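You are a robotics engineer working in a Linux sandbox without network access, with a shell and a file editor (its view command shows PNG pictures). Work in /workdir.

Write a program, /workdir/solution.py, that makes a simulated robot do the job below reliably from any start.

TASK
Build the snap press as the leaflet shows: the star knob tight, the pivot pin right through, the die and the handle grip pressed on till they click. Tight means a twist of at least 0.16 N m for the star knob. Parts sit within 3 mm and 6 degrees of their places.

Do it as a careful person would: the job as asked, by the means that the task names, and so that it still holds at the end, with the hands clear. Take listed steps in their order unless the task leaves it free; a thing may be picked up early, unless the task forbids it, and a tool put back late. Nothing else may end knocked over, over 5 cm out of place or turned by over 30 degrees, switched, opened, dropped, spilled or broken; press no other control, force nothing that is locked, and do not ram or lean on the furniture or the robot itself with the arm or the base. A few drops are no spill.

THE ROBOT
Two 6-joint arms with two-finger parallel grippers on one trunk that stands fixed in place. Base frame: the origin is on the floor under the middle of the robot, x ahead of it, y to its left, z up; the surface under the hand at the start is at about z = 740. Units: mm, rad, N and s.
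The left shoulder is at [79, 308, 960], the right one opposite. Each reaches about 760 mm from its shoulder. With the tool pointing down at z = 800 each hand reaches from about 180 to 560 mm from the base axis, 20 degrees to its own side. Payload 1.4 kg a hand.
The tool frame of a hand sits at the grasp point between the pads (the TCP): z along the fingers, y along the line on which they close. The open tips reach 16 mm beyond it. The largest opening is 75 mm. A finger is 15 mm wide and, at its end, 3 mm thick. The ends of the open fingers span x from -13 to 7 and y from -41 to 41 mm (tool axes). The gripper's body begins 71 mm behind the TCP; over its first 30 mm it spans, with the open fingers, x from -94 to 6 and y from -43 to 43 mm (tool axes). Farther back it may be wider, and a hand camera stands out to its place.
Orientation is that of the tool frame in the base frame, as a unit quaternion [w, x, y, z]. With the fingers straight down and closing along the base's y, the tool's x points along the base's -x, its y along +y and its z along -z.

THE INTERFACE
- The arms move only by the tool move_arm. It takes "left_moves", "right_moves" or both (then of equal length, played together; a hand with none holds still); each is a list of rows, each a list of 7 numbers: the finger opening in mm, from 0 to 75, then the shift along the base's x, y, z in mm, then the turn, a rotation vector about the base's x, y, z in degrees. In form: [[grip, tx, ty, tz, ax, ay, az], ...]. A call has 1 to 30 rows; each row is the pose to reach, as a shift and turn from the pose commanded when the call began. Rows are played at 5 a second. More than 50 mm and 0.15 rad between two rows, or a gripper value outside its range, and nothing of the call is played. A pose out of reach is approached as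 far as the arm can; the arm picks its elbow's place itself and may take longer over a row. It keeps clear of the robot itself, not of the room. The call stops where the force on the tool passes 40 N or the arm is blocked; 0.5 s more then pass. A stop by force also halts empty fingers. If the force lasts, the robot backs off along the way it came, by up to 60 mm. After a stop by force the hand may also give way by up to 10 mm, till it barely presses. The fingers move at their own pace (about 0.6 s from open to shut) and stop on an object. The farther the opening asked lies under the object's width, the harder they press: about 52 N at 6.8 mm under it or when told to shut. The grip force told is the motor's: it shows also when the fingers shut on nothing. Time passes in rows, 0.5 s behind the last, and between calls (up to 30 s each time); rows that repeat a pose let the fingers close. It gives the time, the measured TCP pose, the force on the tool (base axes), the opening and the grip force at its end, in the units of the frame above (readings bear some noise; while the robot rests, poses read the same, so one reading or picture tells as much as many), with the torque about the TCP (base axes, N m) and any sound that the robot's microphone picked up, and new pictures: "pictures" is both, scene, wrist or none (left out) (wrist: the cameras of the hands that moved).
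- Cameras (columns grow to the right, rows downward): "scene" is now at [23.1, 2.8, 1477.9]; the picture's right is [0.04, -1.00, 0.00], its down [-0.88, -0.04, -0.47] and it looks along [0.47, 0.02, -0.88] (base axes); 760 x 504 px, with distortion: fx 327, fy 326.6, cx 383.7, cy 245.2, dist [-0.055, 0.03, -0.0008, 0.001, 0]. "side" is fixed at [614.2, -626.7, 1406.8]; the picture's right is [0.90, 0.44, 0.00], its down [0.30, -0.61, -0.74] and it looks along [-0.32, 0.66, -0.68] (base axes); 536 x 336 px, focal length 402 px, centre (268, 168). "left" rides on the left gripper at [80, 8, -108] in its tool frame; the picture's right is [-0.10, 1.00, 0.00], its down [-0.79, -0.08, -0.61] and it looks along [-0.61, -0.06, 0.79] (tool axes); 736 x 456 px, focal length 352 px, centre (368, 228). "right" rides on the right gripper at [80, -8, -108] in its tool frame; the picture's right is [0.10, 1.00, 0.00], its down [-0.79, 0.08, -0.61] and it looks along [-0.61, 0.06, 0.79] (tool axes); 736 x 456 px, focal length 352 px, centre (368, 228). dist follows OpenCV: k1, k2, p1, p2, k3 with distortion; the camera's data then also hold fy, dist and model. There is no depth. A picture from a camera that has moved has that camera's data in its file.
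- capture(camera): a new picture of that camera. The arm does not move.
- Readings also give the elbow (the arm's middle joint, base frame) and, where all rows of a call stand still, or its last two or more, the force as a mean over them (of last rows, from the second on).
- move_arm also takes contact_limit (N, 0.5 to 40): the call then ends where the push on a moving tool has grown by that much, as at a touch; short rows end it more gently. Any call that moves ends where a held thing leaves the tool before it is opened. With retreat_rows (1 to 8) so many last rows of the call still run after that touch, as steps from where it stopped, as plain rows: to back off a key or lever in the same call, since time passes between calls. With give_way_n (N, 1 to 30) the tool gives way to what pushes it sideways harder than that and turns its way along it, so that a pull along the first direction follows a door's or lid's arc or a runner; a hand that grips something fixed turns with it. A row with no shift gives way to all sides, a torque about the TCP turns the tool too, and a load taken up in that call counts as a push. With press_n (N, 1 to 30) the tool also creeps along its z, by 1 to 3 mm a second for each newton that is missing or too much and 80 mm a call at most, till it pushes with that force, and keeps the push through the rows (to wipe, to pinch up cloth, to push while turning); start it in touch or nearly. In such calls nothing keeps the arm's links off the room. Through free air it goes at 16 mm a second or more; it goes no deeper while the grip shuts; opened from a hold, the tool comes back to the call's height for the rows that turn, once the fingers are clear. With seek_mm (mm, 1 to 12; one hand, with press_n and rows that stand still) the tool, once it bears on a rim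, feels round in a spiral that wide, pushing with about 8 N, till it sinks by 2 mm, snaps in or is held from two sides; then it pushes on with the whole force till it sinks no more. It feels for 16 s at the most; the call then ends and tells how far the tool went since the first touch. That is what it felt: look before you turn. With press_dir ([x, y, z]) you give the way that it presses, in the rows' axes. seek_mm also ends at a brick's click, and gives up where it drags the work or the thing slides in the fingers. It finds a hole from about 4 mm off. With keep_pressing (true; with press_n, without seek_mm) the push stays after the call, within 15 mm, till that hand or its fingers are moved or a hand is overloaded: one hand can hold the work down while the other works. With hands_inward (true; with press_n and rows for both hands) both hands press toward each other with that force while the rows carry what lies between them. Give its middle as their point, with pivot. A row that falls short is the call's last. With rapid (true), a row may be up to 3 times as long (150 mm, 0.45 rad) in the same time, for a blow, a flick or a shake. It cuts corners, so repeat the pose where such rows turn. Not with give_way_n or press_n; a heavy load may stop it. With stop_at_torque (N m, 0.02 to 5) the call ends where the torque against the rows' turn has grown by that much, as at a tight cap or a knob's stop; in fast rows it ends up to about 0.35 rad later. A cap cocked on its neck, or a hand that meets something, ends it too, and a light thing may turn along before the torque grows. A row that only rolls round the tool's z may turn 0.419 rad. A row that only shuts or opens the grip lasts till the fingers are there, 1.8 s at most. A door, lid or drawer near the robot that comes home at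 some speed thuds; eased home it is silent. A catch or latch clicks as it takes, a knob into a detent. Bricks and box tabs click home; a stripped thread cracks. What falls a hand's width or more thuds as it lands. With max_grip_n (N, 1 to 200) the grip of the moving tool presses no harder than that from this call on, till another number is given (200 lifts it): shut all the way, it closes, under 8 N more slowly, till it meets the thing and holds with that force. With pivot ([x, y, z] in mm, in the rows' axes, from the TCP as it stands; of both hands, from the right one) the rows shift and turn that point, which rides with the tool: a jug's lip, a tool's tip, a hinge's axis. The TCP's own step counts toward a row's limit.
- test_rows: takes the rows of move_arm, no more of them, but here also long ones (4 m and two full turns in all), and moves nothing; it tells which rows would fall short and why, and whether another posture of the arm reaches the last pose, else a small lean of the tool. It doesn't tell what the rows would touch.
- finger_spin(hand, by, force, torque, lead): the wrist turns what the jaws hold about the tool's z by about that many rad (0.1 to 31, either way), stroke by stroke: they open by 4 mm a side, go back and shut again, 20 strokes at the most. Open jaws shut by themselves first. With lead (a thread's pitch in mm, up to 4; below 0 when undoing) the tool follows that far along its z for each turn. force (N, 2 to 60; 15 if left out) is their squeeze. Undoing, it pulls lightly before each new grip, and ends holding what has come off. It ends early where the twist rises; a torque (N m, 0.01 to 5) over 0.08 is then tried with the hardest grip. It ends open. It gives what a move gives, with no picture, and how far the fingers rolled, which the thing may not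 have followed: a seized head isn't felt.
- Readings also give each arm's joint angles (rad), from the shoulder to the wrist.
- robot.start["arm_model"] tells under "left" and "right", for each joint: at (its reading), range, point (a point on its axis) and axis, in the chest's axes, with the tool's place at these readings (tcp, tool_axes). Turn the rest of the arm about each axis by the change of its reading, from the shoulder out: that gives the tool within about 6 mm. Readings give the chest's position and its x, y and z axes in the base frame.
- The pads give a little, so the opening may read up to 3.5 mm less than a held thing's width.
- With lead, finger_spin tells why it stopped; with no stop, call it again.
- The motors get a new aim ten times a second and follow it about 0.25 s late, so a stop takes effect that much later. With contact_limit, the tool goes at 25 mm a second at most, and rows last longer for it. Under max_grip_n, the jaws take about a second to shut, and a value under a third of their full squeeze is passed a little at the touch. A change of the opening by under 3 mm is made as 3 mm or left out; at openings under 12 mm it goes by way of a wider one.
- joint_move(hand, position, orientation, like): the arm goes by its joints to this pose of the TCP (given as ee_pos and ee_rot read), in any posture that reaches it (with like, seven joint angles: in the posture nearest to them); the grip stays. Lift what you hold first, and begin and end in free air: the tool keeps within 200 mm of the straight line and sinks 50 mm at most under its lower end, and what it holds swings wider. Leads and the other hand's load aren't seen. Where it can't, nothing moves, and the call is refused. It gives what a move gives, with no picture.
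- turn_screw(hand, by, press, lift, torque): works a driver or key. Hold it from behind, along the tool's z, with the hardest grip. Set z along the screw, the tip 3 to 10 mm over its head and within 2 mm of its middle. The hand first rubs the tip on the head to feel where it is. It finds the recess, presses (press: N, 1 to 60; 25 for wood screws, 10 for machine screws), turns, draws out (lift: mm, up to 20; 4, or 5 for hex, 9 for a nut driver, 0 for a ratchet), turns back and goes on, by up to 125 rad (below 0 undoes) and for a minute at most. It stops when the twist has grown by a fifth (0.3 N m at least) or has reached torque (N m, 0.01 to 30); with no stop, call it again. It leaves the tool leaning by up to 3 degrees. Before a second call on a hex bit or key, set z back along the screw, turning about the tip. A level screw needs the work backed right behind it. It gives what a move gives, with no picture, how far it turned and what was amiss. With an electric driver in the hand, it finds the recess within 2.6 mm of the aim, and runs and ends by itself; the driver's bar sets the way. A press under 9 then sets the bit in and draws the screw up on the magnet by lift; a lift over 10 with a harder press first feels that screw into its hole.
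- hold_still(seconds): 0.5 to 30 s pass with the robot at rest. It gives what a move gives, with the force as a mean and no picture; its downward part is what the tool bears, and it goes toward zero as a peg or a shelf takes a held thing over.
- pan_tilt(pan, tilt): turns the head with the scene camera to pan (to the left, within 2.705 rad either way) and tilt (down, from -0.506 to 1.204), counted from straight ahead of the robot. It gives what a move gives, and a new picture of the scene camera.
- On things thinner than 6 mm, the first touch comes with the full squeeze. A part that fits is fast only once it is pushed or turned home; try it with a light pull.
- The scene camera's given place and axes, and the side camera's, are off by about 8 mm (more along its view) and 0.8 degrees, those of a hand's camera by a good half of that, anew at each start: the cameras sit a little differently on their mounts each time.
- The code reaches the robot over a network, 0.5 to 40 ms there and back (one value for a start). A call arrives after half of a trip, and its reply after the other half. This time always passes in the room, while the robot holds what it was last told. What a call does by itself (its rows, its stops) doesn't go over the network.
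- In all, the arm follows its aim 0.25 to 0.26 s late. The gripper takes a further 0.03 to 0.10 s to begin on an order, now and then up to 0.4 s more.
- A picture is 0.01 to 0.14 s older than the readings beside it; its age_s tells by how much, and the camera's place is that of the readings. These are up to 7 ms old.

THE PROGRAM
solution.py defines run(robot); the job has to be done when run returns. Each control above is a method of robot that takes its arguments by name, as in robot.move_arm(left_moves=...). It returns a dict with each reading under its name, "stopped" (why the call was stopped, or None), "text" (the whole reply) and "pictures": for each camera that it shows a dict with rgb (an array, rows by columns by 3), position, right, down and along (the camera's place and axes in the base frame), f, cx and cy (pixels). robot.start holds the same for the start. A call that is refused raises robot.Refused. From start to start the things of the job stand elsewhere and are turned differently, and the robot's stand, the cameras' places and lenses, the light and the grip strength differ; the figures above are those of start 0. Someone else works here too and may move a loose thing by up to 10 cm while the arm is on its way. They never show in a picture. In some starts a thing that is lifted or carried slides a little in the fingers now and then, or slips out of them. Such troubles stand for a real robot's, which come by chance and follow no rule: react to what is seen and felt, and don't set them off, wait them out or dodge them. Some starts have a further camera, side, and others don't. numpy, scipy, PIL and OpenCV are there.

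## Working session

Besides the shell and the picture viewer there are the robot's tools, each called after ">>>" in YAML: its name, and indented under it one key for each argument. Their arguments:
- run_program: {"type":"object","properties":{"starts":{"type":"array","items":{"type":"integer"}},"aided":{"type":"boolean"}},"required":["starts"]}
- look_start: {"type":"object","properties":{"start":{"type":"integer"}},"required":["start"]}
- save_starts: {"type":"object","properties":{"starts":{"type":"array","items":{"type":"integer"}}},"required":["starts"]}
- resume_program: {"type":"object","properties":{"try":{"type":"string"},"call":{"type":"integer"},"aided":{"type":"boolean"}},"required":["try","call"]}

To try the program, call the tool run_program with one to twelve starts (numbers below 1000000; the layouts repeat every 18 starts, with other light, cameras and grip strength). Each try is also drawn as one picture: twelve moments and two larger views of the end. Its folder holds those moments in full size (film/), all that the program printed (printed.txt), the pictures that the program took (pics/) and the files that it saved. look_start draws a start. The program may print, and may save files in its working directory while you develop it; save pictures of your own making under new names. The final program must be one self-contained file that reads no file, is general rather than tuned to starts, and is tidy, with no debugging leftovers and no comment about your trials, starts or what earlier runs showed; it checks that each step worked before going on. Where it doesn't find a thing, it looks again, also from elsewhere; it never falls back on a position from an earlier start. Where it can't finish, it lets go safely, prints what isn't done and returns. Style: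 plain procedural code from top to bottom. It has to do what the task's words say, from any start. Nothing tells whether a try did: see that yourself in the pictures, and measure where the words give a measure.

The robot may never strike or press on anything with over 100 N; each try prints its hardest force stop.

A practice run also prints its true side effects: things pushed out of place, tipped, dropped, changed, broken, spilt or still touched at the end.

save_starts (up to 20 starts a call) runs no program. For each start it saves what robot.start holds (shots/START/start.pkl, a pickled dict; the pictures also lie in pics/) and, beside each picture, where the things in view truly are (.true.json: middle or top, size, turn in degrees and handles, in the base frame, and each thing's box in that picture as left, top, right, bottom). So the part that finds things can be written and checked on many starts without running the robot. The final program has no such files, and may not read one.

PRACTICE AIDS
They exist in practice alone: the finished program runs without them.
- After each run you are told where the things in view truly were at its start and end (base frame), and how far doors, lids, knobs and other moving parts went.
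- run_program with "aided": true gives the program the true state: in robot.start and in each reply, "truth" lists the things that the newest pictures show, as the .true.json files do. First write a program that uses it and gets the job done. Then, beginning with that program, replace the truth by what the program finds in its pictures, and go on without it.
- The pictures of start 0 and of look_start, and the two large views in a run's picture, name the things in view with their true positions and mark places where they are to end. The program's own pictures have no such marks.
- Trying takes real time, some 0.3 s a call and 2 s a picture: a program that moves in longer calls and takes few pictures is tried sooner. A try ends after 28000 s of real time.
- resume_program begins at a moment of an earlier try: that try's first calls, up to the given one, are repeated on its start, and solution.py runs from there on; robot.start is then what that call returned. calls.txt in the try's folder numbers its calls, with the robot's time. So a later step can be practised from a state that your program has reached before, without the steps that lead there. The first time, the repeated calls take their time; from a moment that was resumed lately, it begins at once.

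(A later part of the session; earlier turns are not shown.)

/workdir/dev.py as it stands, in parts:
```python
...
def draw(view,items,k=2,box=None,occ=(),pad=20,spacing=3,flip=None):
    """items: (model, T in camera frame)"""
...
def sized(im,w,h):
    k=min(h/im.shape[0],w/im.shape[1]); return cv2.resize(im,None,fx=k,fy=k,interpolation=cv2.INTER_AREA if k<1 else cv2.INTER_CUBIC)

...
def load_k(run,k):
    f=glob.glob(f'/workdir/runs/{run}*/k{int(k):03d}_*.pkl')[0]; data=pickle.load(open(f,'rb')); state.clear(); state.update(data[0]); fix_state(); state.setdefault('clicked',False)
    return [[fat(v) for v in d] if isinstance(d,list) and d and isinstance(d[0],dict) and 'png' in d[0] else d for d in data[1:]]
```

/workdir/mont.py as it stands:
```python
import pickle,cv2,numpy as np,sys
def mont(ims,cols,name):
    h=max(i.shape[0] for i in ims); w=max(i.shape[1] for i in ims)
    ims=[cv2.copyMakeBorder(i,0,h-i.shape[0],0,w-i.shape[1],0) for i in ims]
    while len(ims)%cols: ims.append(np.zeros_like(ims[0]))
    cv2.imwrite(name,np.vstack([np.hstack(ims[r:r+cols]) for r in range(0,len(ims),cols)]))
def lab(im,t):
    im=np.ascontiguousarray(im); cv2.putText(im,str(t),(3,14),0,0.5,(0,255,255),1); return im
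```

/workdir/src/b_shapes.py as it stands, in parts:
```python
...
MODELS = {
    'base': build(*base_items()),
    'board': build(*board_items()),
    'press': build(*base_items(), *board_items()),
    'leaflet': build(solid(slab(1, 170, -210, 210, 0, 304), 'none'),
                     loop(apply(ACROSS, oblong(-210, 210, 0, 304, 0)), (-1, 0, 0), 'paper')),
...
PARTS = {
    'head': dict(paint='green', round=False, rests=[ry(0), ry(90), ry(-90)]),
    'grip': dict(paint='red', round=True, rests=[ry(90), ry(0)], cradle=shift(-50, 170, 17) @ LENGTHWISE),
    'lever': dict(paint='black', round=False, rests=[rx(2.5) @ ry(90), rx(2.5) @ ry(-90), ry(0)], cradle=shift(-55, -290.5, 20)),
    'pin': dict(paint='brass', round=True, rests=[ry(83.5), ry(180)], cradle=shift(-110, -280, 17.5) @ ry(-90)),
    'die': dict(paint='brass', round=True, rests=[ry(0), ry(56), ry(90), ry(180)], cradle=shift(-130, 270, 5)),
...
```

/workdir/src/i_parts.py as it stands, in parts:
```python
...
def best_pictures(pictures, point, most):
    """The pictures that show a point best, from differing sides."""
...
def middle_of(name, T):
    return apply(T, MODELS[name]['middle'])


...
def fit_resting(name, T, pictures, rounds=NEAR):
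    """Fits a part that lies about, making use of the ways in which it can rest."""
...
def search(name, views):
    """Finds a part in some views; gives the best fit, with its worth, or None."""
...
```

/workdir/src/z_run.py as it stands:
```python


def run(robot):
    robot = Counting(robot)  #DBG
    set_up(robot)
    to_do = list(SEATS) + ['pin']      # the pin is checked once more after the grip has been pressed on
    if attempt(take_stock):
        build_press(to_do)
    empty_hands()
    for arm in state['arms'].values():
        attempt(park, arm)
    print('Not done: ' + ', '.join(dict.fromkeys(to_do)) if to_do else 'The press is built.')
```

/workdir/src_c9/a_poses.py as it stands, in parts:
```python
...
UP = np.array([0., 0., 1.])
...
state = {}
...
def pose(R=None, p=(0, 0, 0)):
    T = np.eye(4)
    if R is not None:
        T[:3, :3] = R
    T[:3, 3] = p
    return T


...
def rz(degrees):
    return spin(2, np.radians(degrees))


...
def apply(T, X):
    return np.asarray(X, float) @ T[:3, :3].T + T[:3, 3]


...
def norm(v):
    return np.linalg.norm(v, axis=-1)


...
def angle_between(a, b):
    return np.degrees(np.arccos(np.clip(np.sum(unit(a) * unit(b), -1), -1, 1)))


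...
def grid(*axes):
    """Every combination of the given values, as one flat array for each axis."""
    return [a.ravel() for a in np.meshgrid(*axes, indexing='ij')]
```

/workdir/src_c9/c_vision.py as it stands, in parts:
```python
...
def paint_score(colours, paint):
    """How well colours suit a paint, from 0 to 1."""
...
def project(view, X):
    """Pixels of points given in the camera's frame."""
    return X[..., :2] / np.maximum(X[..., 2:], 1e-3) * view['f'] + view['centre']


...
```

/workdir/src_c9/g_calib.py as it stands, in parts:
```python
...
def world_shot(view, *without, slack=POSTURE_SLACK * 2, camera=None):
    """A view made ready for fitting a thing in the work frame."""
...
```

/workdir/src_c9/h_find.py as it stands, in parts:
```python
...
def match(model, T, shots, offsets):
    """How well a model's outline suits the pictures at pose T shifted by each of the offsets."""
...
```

```bash
cd /workdir && cat s.sh n.sh build.sh; ./n.sh 045_start118 | head -120 | cut -c1-220
```

```text
#!/bin/bash
# s.sh RUN: short story of each try
for d in runs/${1}*; do echo "== $d"; grep -e SETBACK -e DONE -e 'put down' -e again -e STOP -e 'slid?' -e CRASH -e TEXT $d/notes.txt | sed 's/  */ /g; s/\[ /[/g; s/ \]/]/g' | cut -c1-130; done
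#!/bin/bash
# n.sh RUN[_startN] [extra grep -v patterns]: the notes of a run, without the survey's
d=$(ls -d runs/${1}* | head -1); shift
grep -v -e '\] sight' -e '  try' -e cradle -e misfit -e '\] mount' -e '\] press' -e '\] leaflet' "$@" $d/notes.txt | sed 's/  */ /g; s/\[ /[/g; s/ \]/]/g' | cut -c1-200
#!/bin/bash
cat src/[a-y]_*.py ${1:-src/z_run.py} > solution.py
[32 20] found head 0.65 [69.31 -257.76 43.71]
[32 21] found grip 0.98 [-50.04 219.66 17.32]
[32 21] found lever 0.76 [-54.28 -237.13 19.73]
[32 21] found pin 0.72 [-134.68 -279.82 17.3]
[32 25] found die 0.74 [-123.72 307.46 12.]
[32 33] found ram 0.7 [-153.23 63.3 44.65]
[32 37] found spring 0.67 [-204.51 88.53 0.97]
[32 44] found knob 0.67 [-160.77 -227.92 11.4]
[32 44] k001@59
[32 47] plan die left direct score 0.46 start 1.0 goal 0.88 sure 0.52 w 22.0 lean 6.98 best [1. 0.] [1. 1.]
[34 47] last look die k002@62 0.04 36 [1.6 -2.17 -0.]
[36 47] SETBACK the die is not where it was k003@64
[37 47] anchor None 0.82 283 [-0.1 -0. -0.2 0. 0. 0.]
[37 47] base k004@66 1.08 0.73 0.72 [0.9 0.4 -0. 0. -0. -0.1]
[44 49] again die k005@78 0.54 [-82.45 279.63 9.4]
[44 51] plan die left direct score 0.38 start 1.0 goal 1.0 sure 0.38 w 22.0 lean 20.1 best [1. 0.] [1. 1.]
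[46 51] last look die k006@81 0.3 35 [0.57 0.04 -0.13]
[52 52] at grasp [-0.9 0. 0.2 0.1 -0.1 0.] [-1.09 -0.91 -0.4] 22.9
[53 52] hold die k007@89 w 22.9 score 0.59 44 [-0.5 0. -1.2 -0. 0.2 -0.] F [1.79 0.91 -1.6]
[54 52] hold die k008@91 w 22.9 score 0.41 44 [-0.5 0. -1.4 -0. 0.1 0.] F [0.6 0.7 -0.6]
[57 53] watch [-100.42 -142.33 37.08] own [-6.03 7.94 163.88] 514
[58 53] hold die k009@97 w 22.9 score 0.5 43 [0.1 0.1 -1.9 -0.1 0.4 0.] F [-1.6 -0.11 0.2]
[58 53] anchor left 0.78 121 [0.2 1.2 -0.2 0.2 -0. -0.]
[58 53] anchor right 0.57 340 [-0.1 0.7 2. 0.1 0.1 0.1]
[58 54] slid2? 0.38 0.27 0.43 0.28 [-2.4 0. -0.4 -0. 12. 0.]
[58 54] measure die k010@98 0.38 [43, 39] [0.53 0.27] by [-0.5 0.2 1.7 -0.3 0.8 0.] seat [-0.7 -0.4 34.7 -0.7 -0. -0.] sd [0.68 0.38 0.33]
[60 54] hold die k011@101 w 22.9 score 0.47 43 [0.1 0.2 -2. -0.1 0.4 0.] F [-3.3 -0.72 0.]
[60 54] anchor left 0.75 121 [0.2 1.5 -0.1 0.2 0. 0.]
[60 54] anchor right 0.56 340 [-0. 0.7 2. 0.1 0.1 0.1]
[60 56] slid2? 0.39 0.25 0.44 0.29 [0.3 0. -2.2 0.1 1.5 0.1]
[60 56] measure die k012@102 0.39 [43, 38] [0.54 0.25] by [-0.3 0. 0.1 0. 0.2 -0.] seat [-0.3 -1. 33. -0.8 0.1 0.] sd [0.68 0.38 0.33]
[63 56] hold die k013@106 w 22.9 score 0.35 44 [-0.4 0. -1.5 -0. 0.3 0.] F [0.8 0.1 -0.6]
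[63 56] anchor left 0.74 142 [0.4 1.6 0.3 0.1 -0. -0.1]
[63 56] anchor right 0.56 337 [0. 0.6 2.1 0.1 0.1 0.1]
[63 57] slid2? 0.32 0.24 0.38 0.31 [0.4 0.1 -2.8 0.2 3.5 0.1]
[63 57] measure die k014@107 0.32 [43, 38] [0.42 0.24] by [0.1 0.1 -0.5 -0.1 -0.8 0.1] seat [0.1 0.1 20.6 1. -0.3 0.] sd [0.61 0.36 0.29]
[63 57] hold die k015@108 w 22.9 score 0.35 44 [-0.5 0.1 -1.5 -0.1 0.2 0.] F [0.8 0.1 -0.6]
[65 58] watch [123.22 -180.78 73.57] own [-99.23 -143.58 32.89] 510
[65 58] anchor left 0.76 136 [1.5 1.7 1.1 0.1 -0.1 -0.]
[65 58] anchor right 0.56 338 [0. 0.6 2.1 0.1 0.2 0.1]
[65 58] anchor right 0.48 249 [-0.7 0.3 1. 0. -0.5 0.5]
[65 60] slid2? 0.29 0.11 0.29 0.12 [-1.2 0.1 -2.1 0.1 9.6 0.]
[65 60] measure die k016@113 0.29 [43, 38, 35] [0.44 0.31 0.11] by [-0.9 -0.1 1.4 0.3 2.3 -0.1] seat [-1.1 -0.8 20.8 -1.3 0.2 0.] sd [0.51 0.32 0.24]
[65 60] feed [0.1 1.2 19.5 -0.1 -1. 0.] trails 6.96 f -2.4 F [-0.8 -0.7 0.3] w 22.9 19
[66 60] feed [0.1 3.1 14.7 0.6 -1. 0.] trails 0.68 f -0.8 F [-0. 1.7 -0.3] w 22.9 19
[67 60] feed [-0. 1.5 12. 0.5 -0.7 0.1] trails 0.5 f -0.8 F [-1.31 3.8 0.6] w 22.9 19
[68 60] feed [-1. -2. 12.2 -0.6 -0. -0.2] trails 2.85 f -0.66 F [0.1 -0.2 0.2] w 22.9 19
[69 60] feed [-1.3 -2. 12. -0.7 0.2 -0.2] trails 5.16 f -0.68 F [1. 0.5 1.7] w 22.9 19
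[70 60] feed [-2.5 -1.8 12. -0.5 0.9 -0.3] trails 5.16 f 0.3 F [-0.7 0.2 2.2] w 22.9 19
[71 60] feed [-2.2 -1.9 11.5 -0.5 1. -0.3] trails 5.16 f 1.13 F [-0.91 3.8 4.7] w 22.9 19
[72 60] feed [-1.8 -2. 11.6 -0.4 1. -0.1] trails 5.16 f 2.17 F [-0.4 0.3 3.8] w 22.9 19
[73 60] feed [-2. -1.9 11.6 -0.4 1. -0.2] trails 5.16 f 2.17 F [-0.2 -0.3 3.8] w 22.9 18
[74 60] feed [-1.9 -1.9 11.4 -0.4 1.1 -0.1] trails 5.16 f 2.1 F [0.19 2.4 3.8] w 22.9 17
[75 60] feed [-1.3 -1.9 11.7 -0.4 1.3 -0.] trails 5.16 f 2.18 F [-0. 0.2 3.2] w 22.9 16
[76 60] feed [-1.8 -1.8 11.8 -0.7 1.3 -0.1] trails 5.16 f 2.22 F [0.8 -1. 4.3] w 22.9 15
[77 60] feed [-2.4 -1.9 11.6 -0.6 1.3 -0.] trails 5.16 f 2.17 F [0.8 0. 4.5] w 22.9 14
[78 60] feed [-2.5 -1.9 11.4 -0.4 1.3 0.1] trails 5.16 f 2.07 F [0.9 1.5 4.6] w 22.9 13
[79 60] feed [-2.4 -2.2 11.3 -0.1 1.3 0.1] trails 5.16 f 2.05 F [0.5 2.1 3.5] w 22.9 12
[80 60] feed [-1.9 -2.2 11.6 0. 1.4 0.1] trails 5.16 f 2.17 F [-0.61 2.6 3.1] w 22.9 11
[81 60] feed [-1.1 -2.5 11.7 -0.2 1.4 -0.] trails 5.16 f 2.18 F [-1.4 2.3 3.2] w 22.9 10
[82 60] feed [-1. -2.1 11.7 -0.4 1.5 -0.2] trails 5.16 f 2.18 F [0.2 -1.6 3.8] w 22.9 9
[83 60] feed [-1.1 -2.1 11.7 -0.8 1.5 -0.1] trails 5.16 f 2.18 F [0.5 -1.1 3.5] w 22.9 8
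[84 60] feed [-1.5 -1.8 11.8 -1.2 1.5 -0.2] trails 5.16 f 2.22 F [1.9 -1.1 3.2] w 22.9 7
[85 60] feed [-2.2 -1.5 11.6 -1.2 1.5 -0.2] trails 5.16 f 2.14 F [1. -1.9 3.8] w 22.9 6
[86 60] feed [-2.4 -1.7 11.5 -1. 1.5 0.] trails 5.16 f 2.13 F [0.9 1. 3.1] w 22.9 5
[87 60] feed [-2.5 -1.8 11.4 -0.9 1.5 0.2] trails 5.16 f 2.08 F [1.6 1.6 4.5] w 22.9 4
[88 60] feed [-2.4 -2.1 11.2 -0.2 1.4 0.3] trails 5.16 f 1.99 F [0.69 6.2 4.7] w 22.9 3
[89 60] feed [-2.3 -2.1 11.2 -0.2 1.4 0.3] trails 5.16 f 3.0 F [1.1 1.3 5.6] w 22.9 3
[90 60] feed [-2.3 -2.1 11.1 0.1 1.5 0.3] trails 5.16 f 2.97 F [0.69 2.5 5.6] w 22.9 2
[91 60] feed [-2. -2.3 11.1 0.2 1.5 0.2] trails 5.16 f 2.94 F [-0.81 4.5 6.3] w 22.9 1
[92 60] feed [-1.2 -2.2 11.1 0.3 1.5 -0.] trails 5.16 f 2.95 F [0.59 4.5 4.3] w 22.9 0
[94 60] eased [-0.6 -3.2 12.8 0.3 1.1 -0.1] [-0.3 -1. -1.2]
[94 60] hold die k017@143 w 22.9 score 0.41 44 [-0.5 -0. -1.3 0. 0.3 -0.] F [1. -0.29 -1.2]
[94 60] anchor left 0.73 161 [0.6 1.6 0.4 0.1 -0.1 -0.]
[94 60] anchor right 0.46 238 [-0.5 -0.1 0.8 0. -0.3 0.4]
[94 61] slid2? 0.28 0.13 0.35 0.18 [0.5 0.3 -3. -0.1 3.3 -0.]
[94 61] measure die k018@144 0.35 [44, 37] [0.53 0.18] by [-1. 0.5 1.2 0.2 3.2 -0.] seat [2.7 -1.6 14. -4.3 0.4 0.] sd [0.67 0.44 0.36]
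[97 61] hold die k019@148 w 22.9 score 0.44 44 [-0.3 0.1 -0.6 -0. -0. 0.] F [3.29 1.82 -1.5]
[97 61] anchor left 0.69 168 [1.2 0.7 1.3 -0. -0.1 -0.1]
[97 61] anchor right 0.5 249 [-0.7 -0.2 0.8 -0. -0.3 0.4]
[97 62] slid2? 0.29 0.16 0.32 0.12 [-1.3 0. 0.4 0.2 7.6 0.1]
[97 62] measure die k020@149 0.29 [44, 35] [0.41 0.16] by [1.2 0.6 -0.8 -0.1 -0.3 0.] seat [-1. 1.8 19.6 0.6 0. -0.] sd [0.76 0.4 0.4]
[100 62] hold die k021@153 w 22.9 score 0.45 44 [-0.3 0.1 -0. -0. -0.1 0.] F [-0.6 -0.7 -0.9]
[100 62] anchor left 0.73 164 [0.8 1.1 0.5 0.2 -0.1 -0.1]
[100 62] anchor right 0.49 250 [-0.7 -0.3 0.8 -0. -0.3 0.4]
[100 63] slid2? 0.32 0.2 0.3 0.13 [-0.8 0. 0.4 0.2 5.4 0.1]
[100 63] measure die k022@154 0.32 [44, 34] [0.44 0.2] by [-0.1 -0.4 0.8 0.1 -0.4 0.1] seat [0.5 -0.2 22.3 0.4 -0.1 0.] sd [0.71 0.4 0.37]
[100 63] hold die k023@155 w 22.9 score 0.44 44 [-0.4 0. 0.1 0. -0.2 -0.] F [-0.6 -0.7 -0.9]
[102 65] watch [-121.85 -121.91 82.45] own [122. -180.86 74.58] 536
[102 65] anchor left 0.71 162 [0.8 1.2 0.5 0.2 -0.1 -0.1]
[102 65] anchor right 0.5 254 [-0.7 -0.3 0.8 -0. -0.3 0.4]
[102 65] anchor right 0.56 197 [1.2 -1.7 0.1 -0.1 0.3 -0.2]
[102 66] slid2? 0.26 0.14 0.28 0.17 [-1.2 -0.5 2.9 0.2 -11.3 0.1]
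[102 66] measure die k024@160 0.26 [43, 33, 36] [0.44 0.14 0.16] by [-0.8 -0.1 -0.6 -0. 1.4 0.] seat [0.9 -1.2 21.9 -1. -0.1 0.] sd [0.51 0.32 0.31]
[102 66] feed [-1.2 -0.9 21.9 -0.1 1. 0.] trails 1.68 f -2.4 F [0.6 -0.3 -0.2] w 22.9 19
[103 66] feed [-1.5 -1. 22. -0. 0.7 -0.] trails 1.68 f -1.36 F [1.2 2.9 -0.2] w 22.9 19
[104 66] feed [-1.5 -1.1 21.6 0. 0.7 -0.] trails 1.68 f -0.54 F [1.6 -2.9 -1.] w 22.9 19
[105 66] feed [0. -1.3 19.7 0. -0. 0.1] trails 1.68 f -0.3 F [0.2 -0.5 0.1] w 22.9 19
[106 66] feed [-0.3 -0.5 17.9 0. -0. 0.] trails 3.64 f -0.8 F [0.2 -2.3 0.4] w 22.9 19
[107 66] feed [0.1 -0.1 15.3 0. -0. -0.] trails 3.53 f -0.8 F [-0.5 -0.5 0.3] w 22.9 19
[108 66] feed [-0. 0.1 13.1 -0.1 -0. -0.] trails 3.87 f -0.8 F [0.4 -0.3 0.3] w 22.9 19
[109 66] feed [0.1 0.4 11.8 -0. -0. -0.] trails 3.87 f -0.33 F [-0.1 -0.8 0.7] w 22.9 19
[110 66] feed [-0. 0.4 11.5 0. -0. -0.] trails 3.87 f 0.54 F [0.7 0.5 3.4] w 22.9 19
[111 66] feed [-0.4 0.5 11.2 0. 0.3 -0.1] trails 3.87 f 1.43 F [-0.4 3.5 4.8] w 22.9 19
[112 66] feed [-0.5 0.3 11.2 0.1 0.3 -0.1] trails 3.87 f 2.44 F [-0. 2.5 3.5] w 22.9 19
[113 66] feed [-0.7 0.3 11.4 0.1 0.4 -0.1] trails 3.87 f 2.51 F [0.2 1.8 4.4] w 22.9 18
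[114 66] feed [-0.4 0.4 11.3 0. 0.4 -0.2] trails 3.87 f 2.45 F [-1. 2.4 4.6] w 22.9 17
[115 66] feed [-0.2 0.4 11.3 -0. 0.4 -0.2] trails 3.87 f 2.45 F [-0.3 1.4 3.7] w 22.9 16
[116 66] feed [-0.7 0.6 11.4 -0.3 0.4 -0.3] trails 3.87 f 2.51 F [1.1 0.1 5.2] w 22.9 15
[117 66] feed [-0.9 0.6 11.3 -0.1 0.4 -0.2] trails 3.87 f 2.48 F [1.9 1.1 4.6] w 22.9 14
[118 66] feed [-1. 0.2 11. 0.1 0.4 -0.2] trails 3.87 f 2.35 F [1.3 3.1 3.6] w 22.9 13
[119 66] feed [-1. 0.1 11.3 0.1 0.4 -0.2] trails 3.87 f 2.49 F [0.5 3.3 5.] w 22.9 12
[120 66] feed [-0.2 -0.2 11. -0. 0.4 -0.2] trails 3.87 f 2.33 F [-0.4 4.3 4.7] w 22.9 11
[121 66] feed [-0.3 -0. 11.1 -0.1 0.4 -0.3] trails 3.87 f 2.39 F [-0.9 3. 3.6] w 22.9 10
[122 66] feed [0.1 0. 11.2 -0.2 0.4 -0.4] trails 3.87 f 2.43 F [0. -1.1 3.9] w 22.9 9
[123 66] feed [-0.2 0.2 11.5 -0.4 0.5 -0.4] trails 3.87 f 2.55 F [0. -1.5 3.9] w 22.9 8
[124 66] feed [-0.7 0.4 11.4 -1. 0.5 -0.5] trails 3.87 f 2.5 F [1.1 -0.3 3.9] w 22.9 7
[125 66] feed [-1.2 0.4 11.3 -0.9 0.6 -0.4] trails 3.87 f 2.45 F [0.8 -1.1 4.1] w 22.9 6
[126 66] feed [-1.4 0.2 11.1 -0.8 0.6 -0.2] trails 3.87 f 2.4 F [2.8 0.4 3.9] w 22.9 5
[127 66] feed [-1.6 0.2 11.4 -0.6 0.7 -0.] trails 3.87 f 2.5 F [1.7 0.8 1.8] w 22.9 4
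```

```bash
cd /workdir && cat > t39.py <<'E'
from dev import *
import dev,sys
np.set_printoptions(precision=2,suppress=True,linewidth=200)
ims=[]
for run,k,P in [('045_start118',5,[-82.45,279.63,9.4]),('042_start96',2,None),('045_start106',5,None)]:
    views=load_k(run,k)[0]; name='die'
    state['things'].pop(name,None)
    if P is None:
        f=search(name,views); P=middle_of(name,f['T'])
    P=np.array(P)
    pics=best_pictures([world_shot(v,name) for v in views], P, 5)
    for p in pics+[None]*(5-len(pics)):
        if p is None: ims.append(np.zeros((300,300,3),np.uint8)); continue
        v=p['view']; c=project(v,apply(p['look'],P)); r=24
        ims.append(lab(sized(draw(v,[],k=7,box=(max(c[0]-r,0),max(c[1]-r,0),c[0]+r,c[1]+r)),300,300),run[4:]+' %d d%.0f'%(k,norm(apply(p['look'],P)))))
mont(ims,5,'v/a.png')
E
python3 t39.py | tail -5; grep -i -A1 'die' runs/045_start118/printed.txt | head; ls runs/045_start118 | grep -v pkl
```

```text
  try die [-115.84  144.55   13.47] 0.4 0.34 88 126.37
  try die [-109.36  145.07    9.4 ] 0.33 0.33 87 56.03
  try die [-110.26  143.84    9.62] 0.35 0.35 87 55.98
  try die [-114.94  144.44   15.32] 0.43 0.36 85 148.89
  try die [-115.49  146.34   13.54] 0.42 0.35 87 128.96
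Setback: the die is not where it was
Setback: the cameras do not show the die in the hand
Setback: the cameras do not show the die in the hand
Setback: the cameras do not show the die in the hand
Setback: the die is not where it was
Setback: the die is not where it was
Setback: the die is not where it was
Setback: the die was not found
Setback: the die is not where it was
Not done: die, head, knob, spring, ram, lever, pin, grip
calls.txt
film
film.png
notes.txt
pics
printed.txt
solution.py
```

View /workdir/v/a.png

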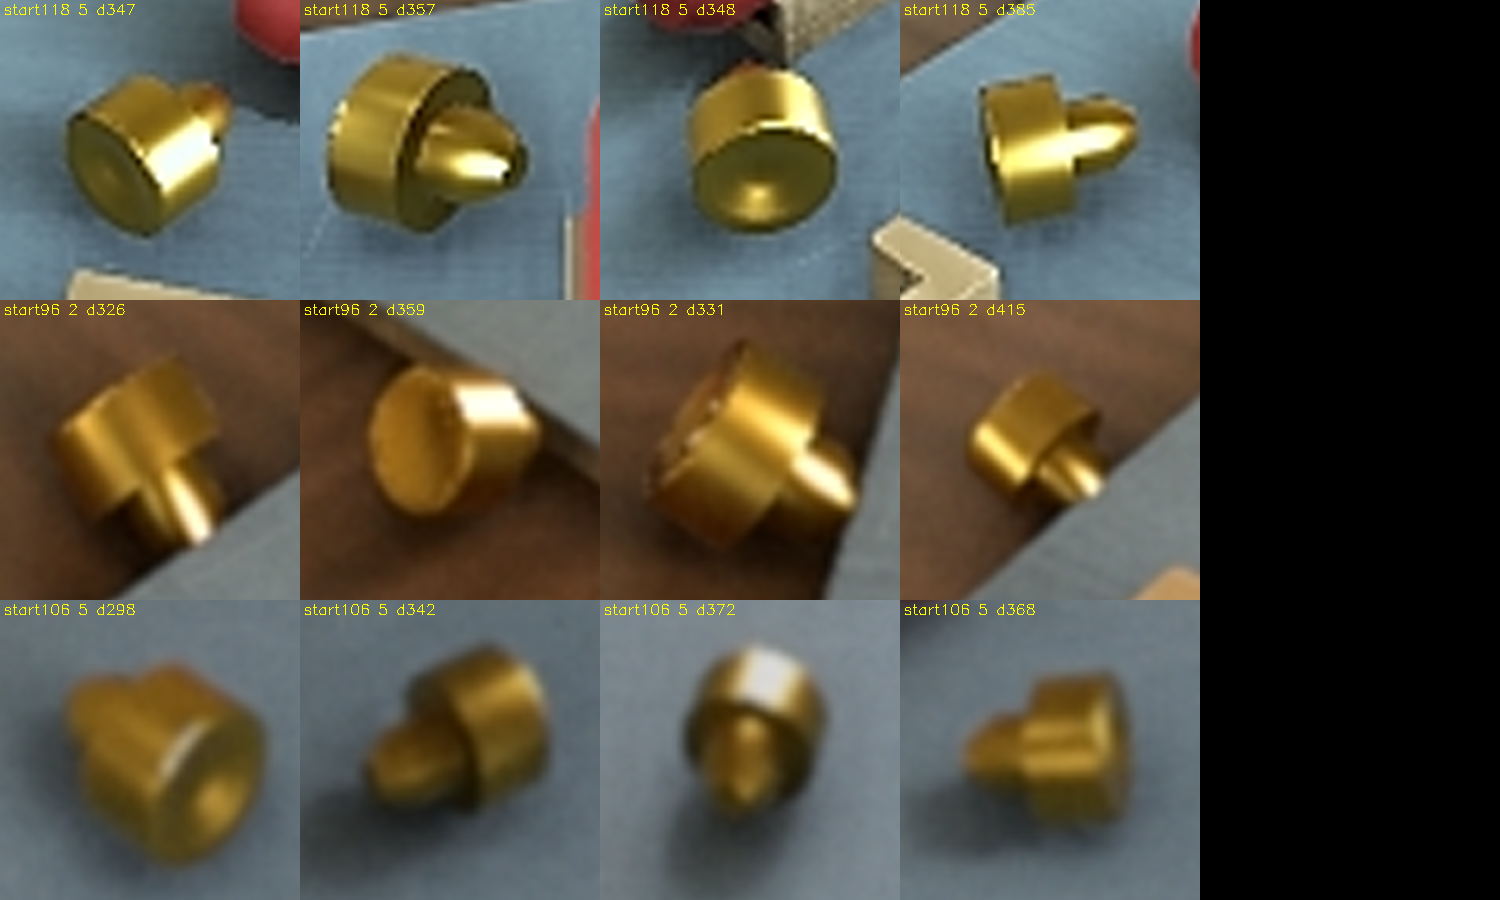

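```bash
cd /workdir && cp -r src src_c10a && cat > t40.py <<'E'
from dev import *
import dev,sys,time
np.set_printoptions(precision=2,suppress=True,linewidth=200)
ims=[]
def second(name,T,views):
    model=MODELS[name]; middle=middle_of(name,T)
    pictures=best_pictures([world_shot(v,name) for v in views],middle,6)
    offsets=np.array(grid(*[np.arange(-6,7,1.5)]*2,[-3,-1.5,0,1.5,3])).T
    g=[]
    for rest in PARTS[name]['rests']:
        for yaw in [0] if PARTS[name]['round'] and abs(rest[2,2])>.99 else range(0,360,15):
            P=pose(None,middle)@rz(yaw)@rest@pose(None,-model['middle'])
            s=match(model,P,pictures,offsets); g.append((s.max(),pose(None,offsets[s.argmax()])@P,yaw))
    g.sort(key=lambda x:-x[0])
    out=[]
    for s,P,yaw in g[:10]:
        f=fit_resting(name,P,pictures); out.append(f)
        print('   ',round(s,2),yaw,round(angle_between(UP,P[:3,2])),'->',round(f['score'],2),round(f['worth'],2),f['count'],middle_of(name,f['T']),f['T'][:3,2])
    return max(out,key=lambda f:f['worth']*f['count']**.2),pictures
for run,k in [('045_start118',5),('042_start96',2),('045_start106',5),('042_start96',1)]:
    views=load_k(run,k)[0]; name='die'
    state['things'].pop(name,None)
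    print(run,k)
    n=dev.note; dev.note=lambda *a:None; t=time.time()
    f=search(name,views); print('search',round(f['worth'],2),middle_of(name,f['T']),f['T'][:3,2],time.time()-t); t=time.time()
    f,pics=second(name,f['T'],views); print(time.time()-t)
    for p in pics+[None]*(6-len(pics)):
        if p is None: ims.append(np.zeros((250,250,3),np.uint8)); continue
        v=p['view']; c=project(v,apply(p['look'],middle_of(name,f['T']))); r=24
        ims.append(lab(sized(draw(v,[(MODELS[name],p['look']@f['T'])],k=6,box=(max(c[0]-r,0),max(c[1]-r,0),c[0]+r,c[1]+r),occ=p['others'],spacing=2),250,250),run[4:]+' %d'%k))
    if '96' in run:
        v=pics[0]['view']; c=project(v,apply(pics[0]['look'],middle_of(name,f['T']))).astype(int)
        im=v['rgb'][c[1],c[0]-20:c[0]+20:2].astype(float); print(im.astype(int).T); print(paint_score(im,'brass'))
mont(ims,6,'v/a.png')
E
python3 t40.py
```

```text
045_start118 5
search 0.54 [-82.45 279.63   9.4 ] [-0.81 -0.17  0.56] 1.454291582107544
    0.72 150 90 -> 0.75 0.75 87 [-82.21 276.85  10.99] [-0.81  0.59 -0.  ]
    0.7 135 90 -> 0.75 0.75 85 [-82.24 276.84  11.03] [-0.81  0.59 -0.  ]
    0.61 195 56 -> 0.53 0.53 84 [-83.22 280.05   9.45] [-0.82 -0.13  0.56]
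    0.6 180 56 -> 0.57 0.57 83 [-83.15 280.4    9.43] [-0.8  -0.2   0.56]
    0.56 165 90 -> 0.77 0.77 84 [-82.13 276.75  10.97] [-0.8  0.6 -0. ]
    0.55 315 90 -> 0.55 0.55 88 [-90.5  282.91  11.06] [ 0.8 -0.6 -0. ]
    0.54 210 56 -> 0.54 0.54 83 [-82.71 281.2    9.25] [-0.67 -0.49  0.56]
    0.52 165 56 -> 0.54 0.54 85 [-82.96 280.07   9.44] [-0.82 -0.13  0.56]
    0.52 225 56 -> 0.55 0.55 82 [-83.56 281.81   9.35] [-0.6  -0.57  0.56]
    0.51 120 90 -> 0.74 0.74 85 [-82.25 276.82  11.03] [-0.81  0.59 -0.  ]
0.9902369976043701
042_start96 2
search 0.3 [-91.03 346.22   0.44] [-0.65 -0.52  0.56] 1.4701130390167236
    0.52 90 56 -> 0.37 0.37 93 [-93.13 342.34   0.52] [-0.01  0.83  0.56]
    0.48 105 56 -> 0.35 0.35 89 [-93.22 342.19   0.52] [-0.01  0.83  0.56]
    0.45 75 56 -> 0.39 0.39 92 [-93.04 342.44   0.48] [-0.02  0.83  0.56]
    0.41 60 90 -> 0.24 0.24 93 [-93.33 340.96   1.74] [0.2  0.98 0.  ]
    0.41 195 56 -> 0.34 0.29 84 [-87.62 346.02  -1.5 ] [-0.85 -0.22  0.49]
    0.4 75 90 -> 0.27 0.27 89 [-94.46 341.17   1.78] [0.45 0.89 0.  ]
    0.39 240 56 -> 0.31 0.31 85 [-91.08 346.25   0.51] [-0.6  -0.58  0.56]
    0.38 60 56 -> 0.28 0.28 94 [-94.33 343.04   0.47] [0.19 0.81 0.56]
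    0.38 45 90 -> 0.27 0.27 92 [-96.78 340.35   1.92] [ 0.66  0.75 -0.  ]
    0.38 225 56 -> 0.29 0.29 84 [-90.43 346.16   0.33] [-0.68 -0.48  0.56]
1.0168137550354004
[[ 63  65  63  56  60  63  78  99 159 210 143 136 171 175 146 102  81  65  64  69]
 [ 48  48  44  39  41  43  54  67 118 164 100  99 131 131 104  64  46  35  43  51]
 [ 34  30  29  24  26  24  17   9  34  67  23  24  48  47  30  10   6   7  24  32]]
[0.   0.   0.   0.   0.   0.1  1.   1.   1.   1.   1.   1.   1.   1.   1.   1.   1.   0.79 0.08 0.  ]
045_start106 5
search 0.52 [-111.66  148.08   10.77] [-0.11 -0.99 -0.08] 1.3668055534362793
    0.51 270 90 -> 0.6 0.51 94 [-111.68  147.96   10.85] [-0.11 -0.99 -0.07]
    0.45 255 90 -> 0.6 0.51 89 [-111.89  147.99   10.95] [-0.12 -0.99 -0.07]
    0.39 225 56 -> 0.45 0.39 88 [-110.43  147.14    8.85] [-0.53 -0.66  0.53]
    0.38 180 56 -> 0.35 0.35 84 [-109.62  144.94    9.46] [-0.83  0.04  0.56]
    0.38 0 0 -> 0.43 0.26 85 [-111.7   142.91    6.41] [-0.19  0.18  0.97]
    0.37 195 56 -> 0.37 0.37 83 [-109.85  145.53    9.48] [-0.82 -0.13  0.56]
    0.37 165 56 -> 0.35 0.35 86 [-108.88  144.28    9.47] [-0.81  0.17  0.56]
    0.37 285 90 -> 0.6 0.51 94 [-111.77  147.86   11.04] [-0.09 -0.99 -0.09]
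    0.36 240 56 -> 0.44 0.38 90 [-110.61  147.48    9.1 ] [-0.48 -0.73  0.49]
    0.36 255 56 -> 0.39 0.39 89 [-110.77  147.55    9.63] [-0.51 -0.65  0.56]
1.0215809345245361
042_start96 1
search 0.31 [-90.91 341.19   2.33] [-0.28  0.96 -0.05] 3.479161262512207
    0.47 90 56 -> 0.37 0.37 119 [-93.16 341.85   0.48] [-0.02  0.83  0.56]
    0.45 105 56 -> 0.35 0.35 122 [-93.01 341.88   0.5 ] [-0.    0.83  0.56]
    0.45 75 56 -> 0.36 0.36 118 [-93.43 341.91   0.47] [0.01 0.83 0.56]
    0.45 225 56 -> 0.3 0.3 111 [-91.05 346.4    0.43] [-0.65 -0.52  0.56]
    0.44 270 56 -> 0.28 0.28 112 [-92.39 347.64   0.57] [-0.3  -0.77  0.56]
    0.44 210 56 -> 0.31 0.31 112 [-91.16 346.78   0.49] [-0.64 -0.53  0.56]
    0.44 195 56 -> 0.32 0.32 111 [-90.97 346.22   0.42] [-0.67 -0.49  0.56]
    0.43 285 56 -> 0.3 0.3 120 [-95.23 346.21   0.62] [ 0.51 -0.66  0.56]
    0.43 0 0 -> 0.31 0.07 110 [-93.17 346.22  -3.22] [ 0.1  -0.09  0.99]
    0.43 255 56 -> 0.31 0.31 111 [-91.95 347.26   0.55] [-0.44 -0.7   0.56]
1.3368597030639648
[[115 111  68  37 105 157 229 255 255 202 160 140 142 155 170 177 172 172 142  82]
 [122 118  69  21  72 120 200 247 247 157 113 101 102 120 133 138 131 134 108  52]
 [121 117  64   0  19  51 138 201 183  64  29  24  29  39  47  50  45  53  56  21]]
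[0.   0.   0.   1.   1.   0.99 0.07 0.   0.   1.   1.   1.   1.   1.   1.   1.   1.   1.   0.57 0.56]
```

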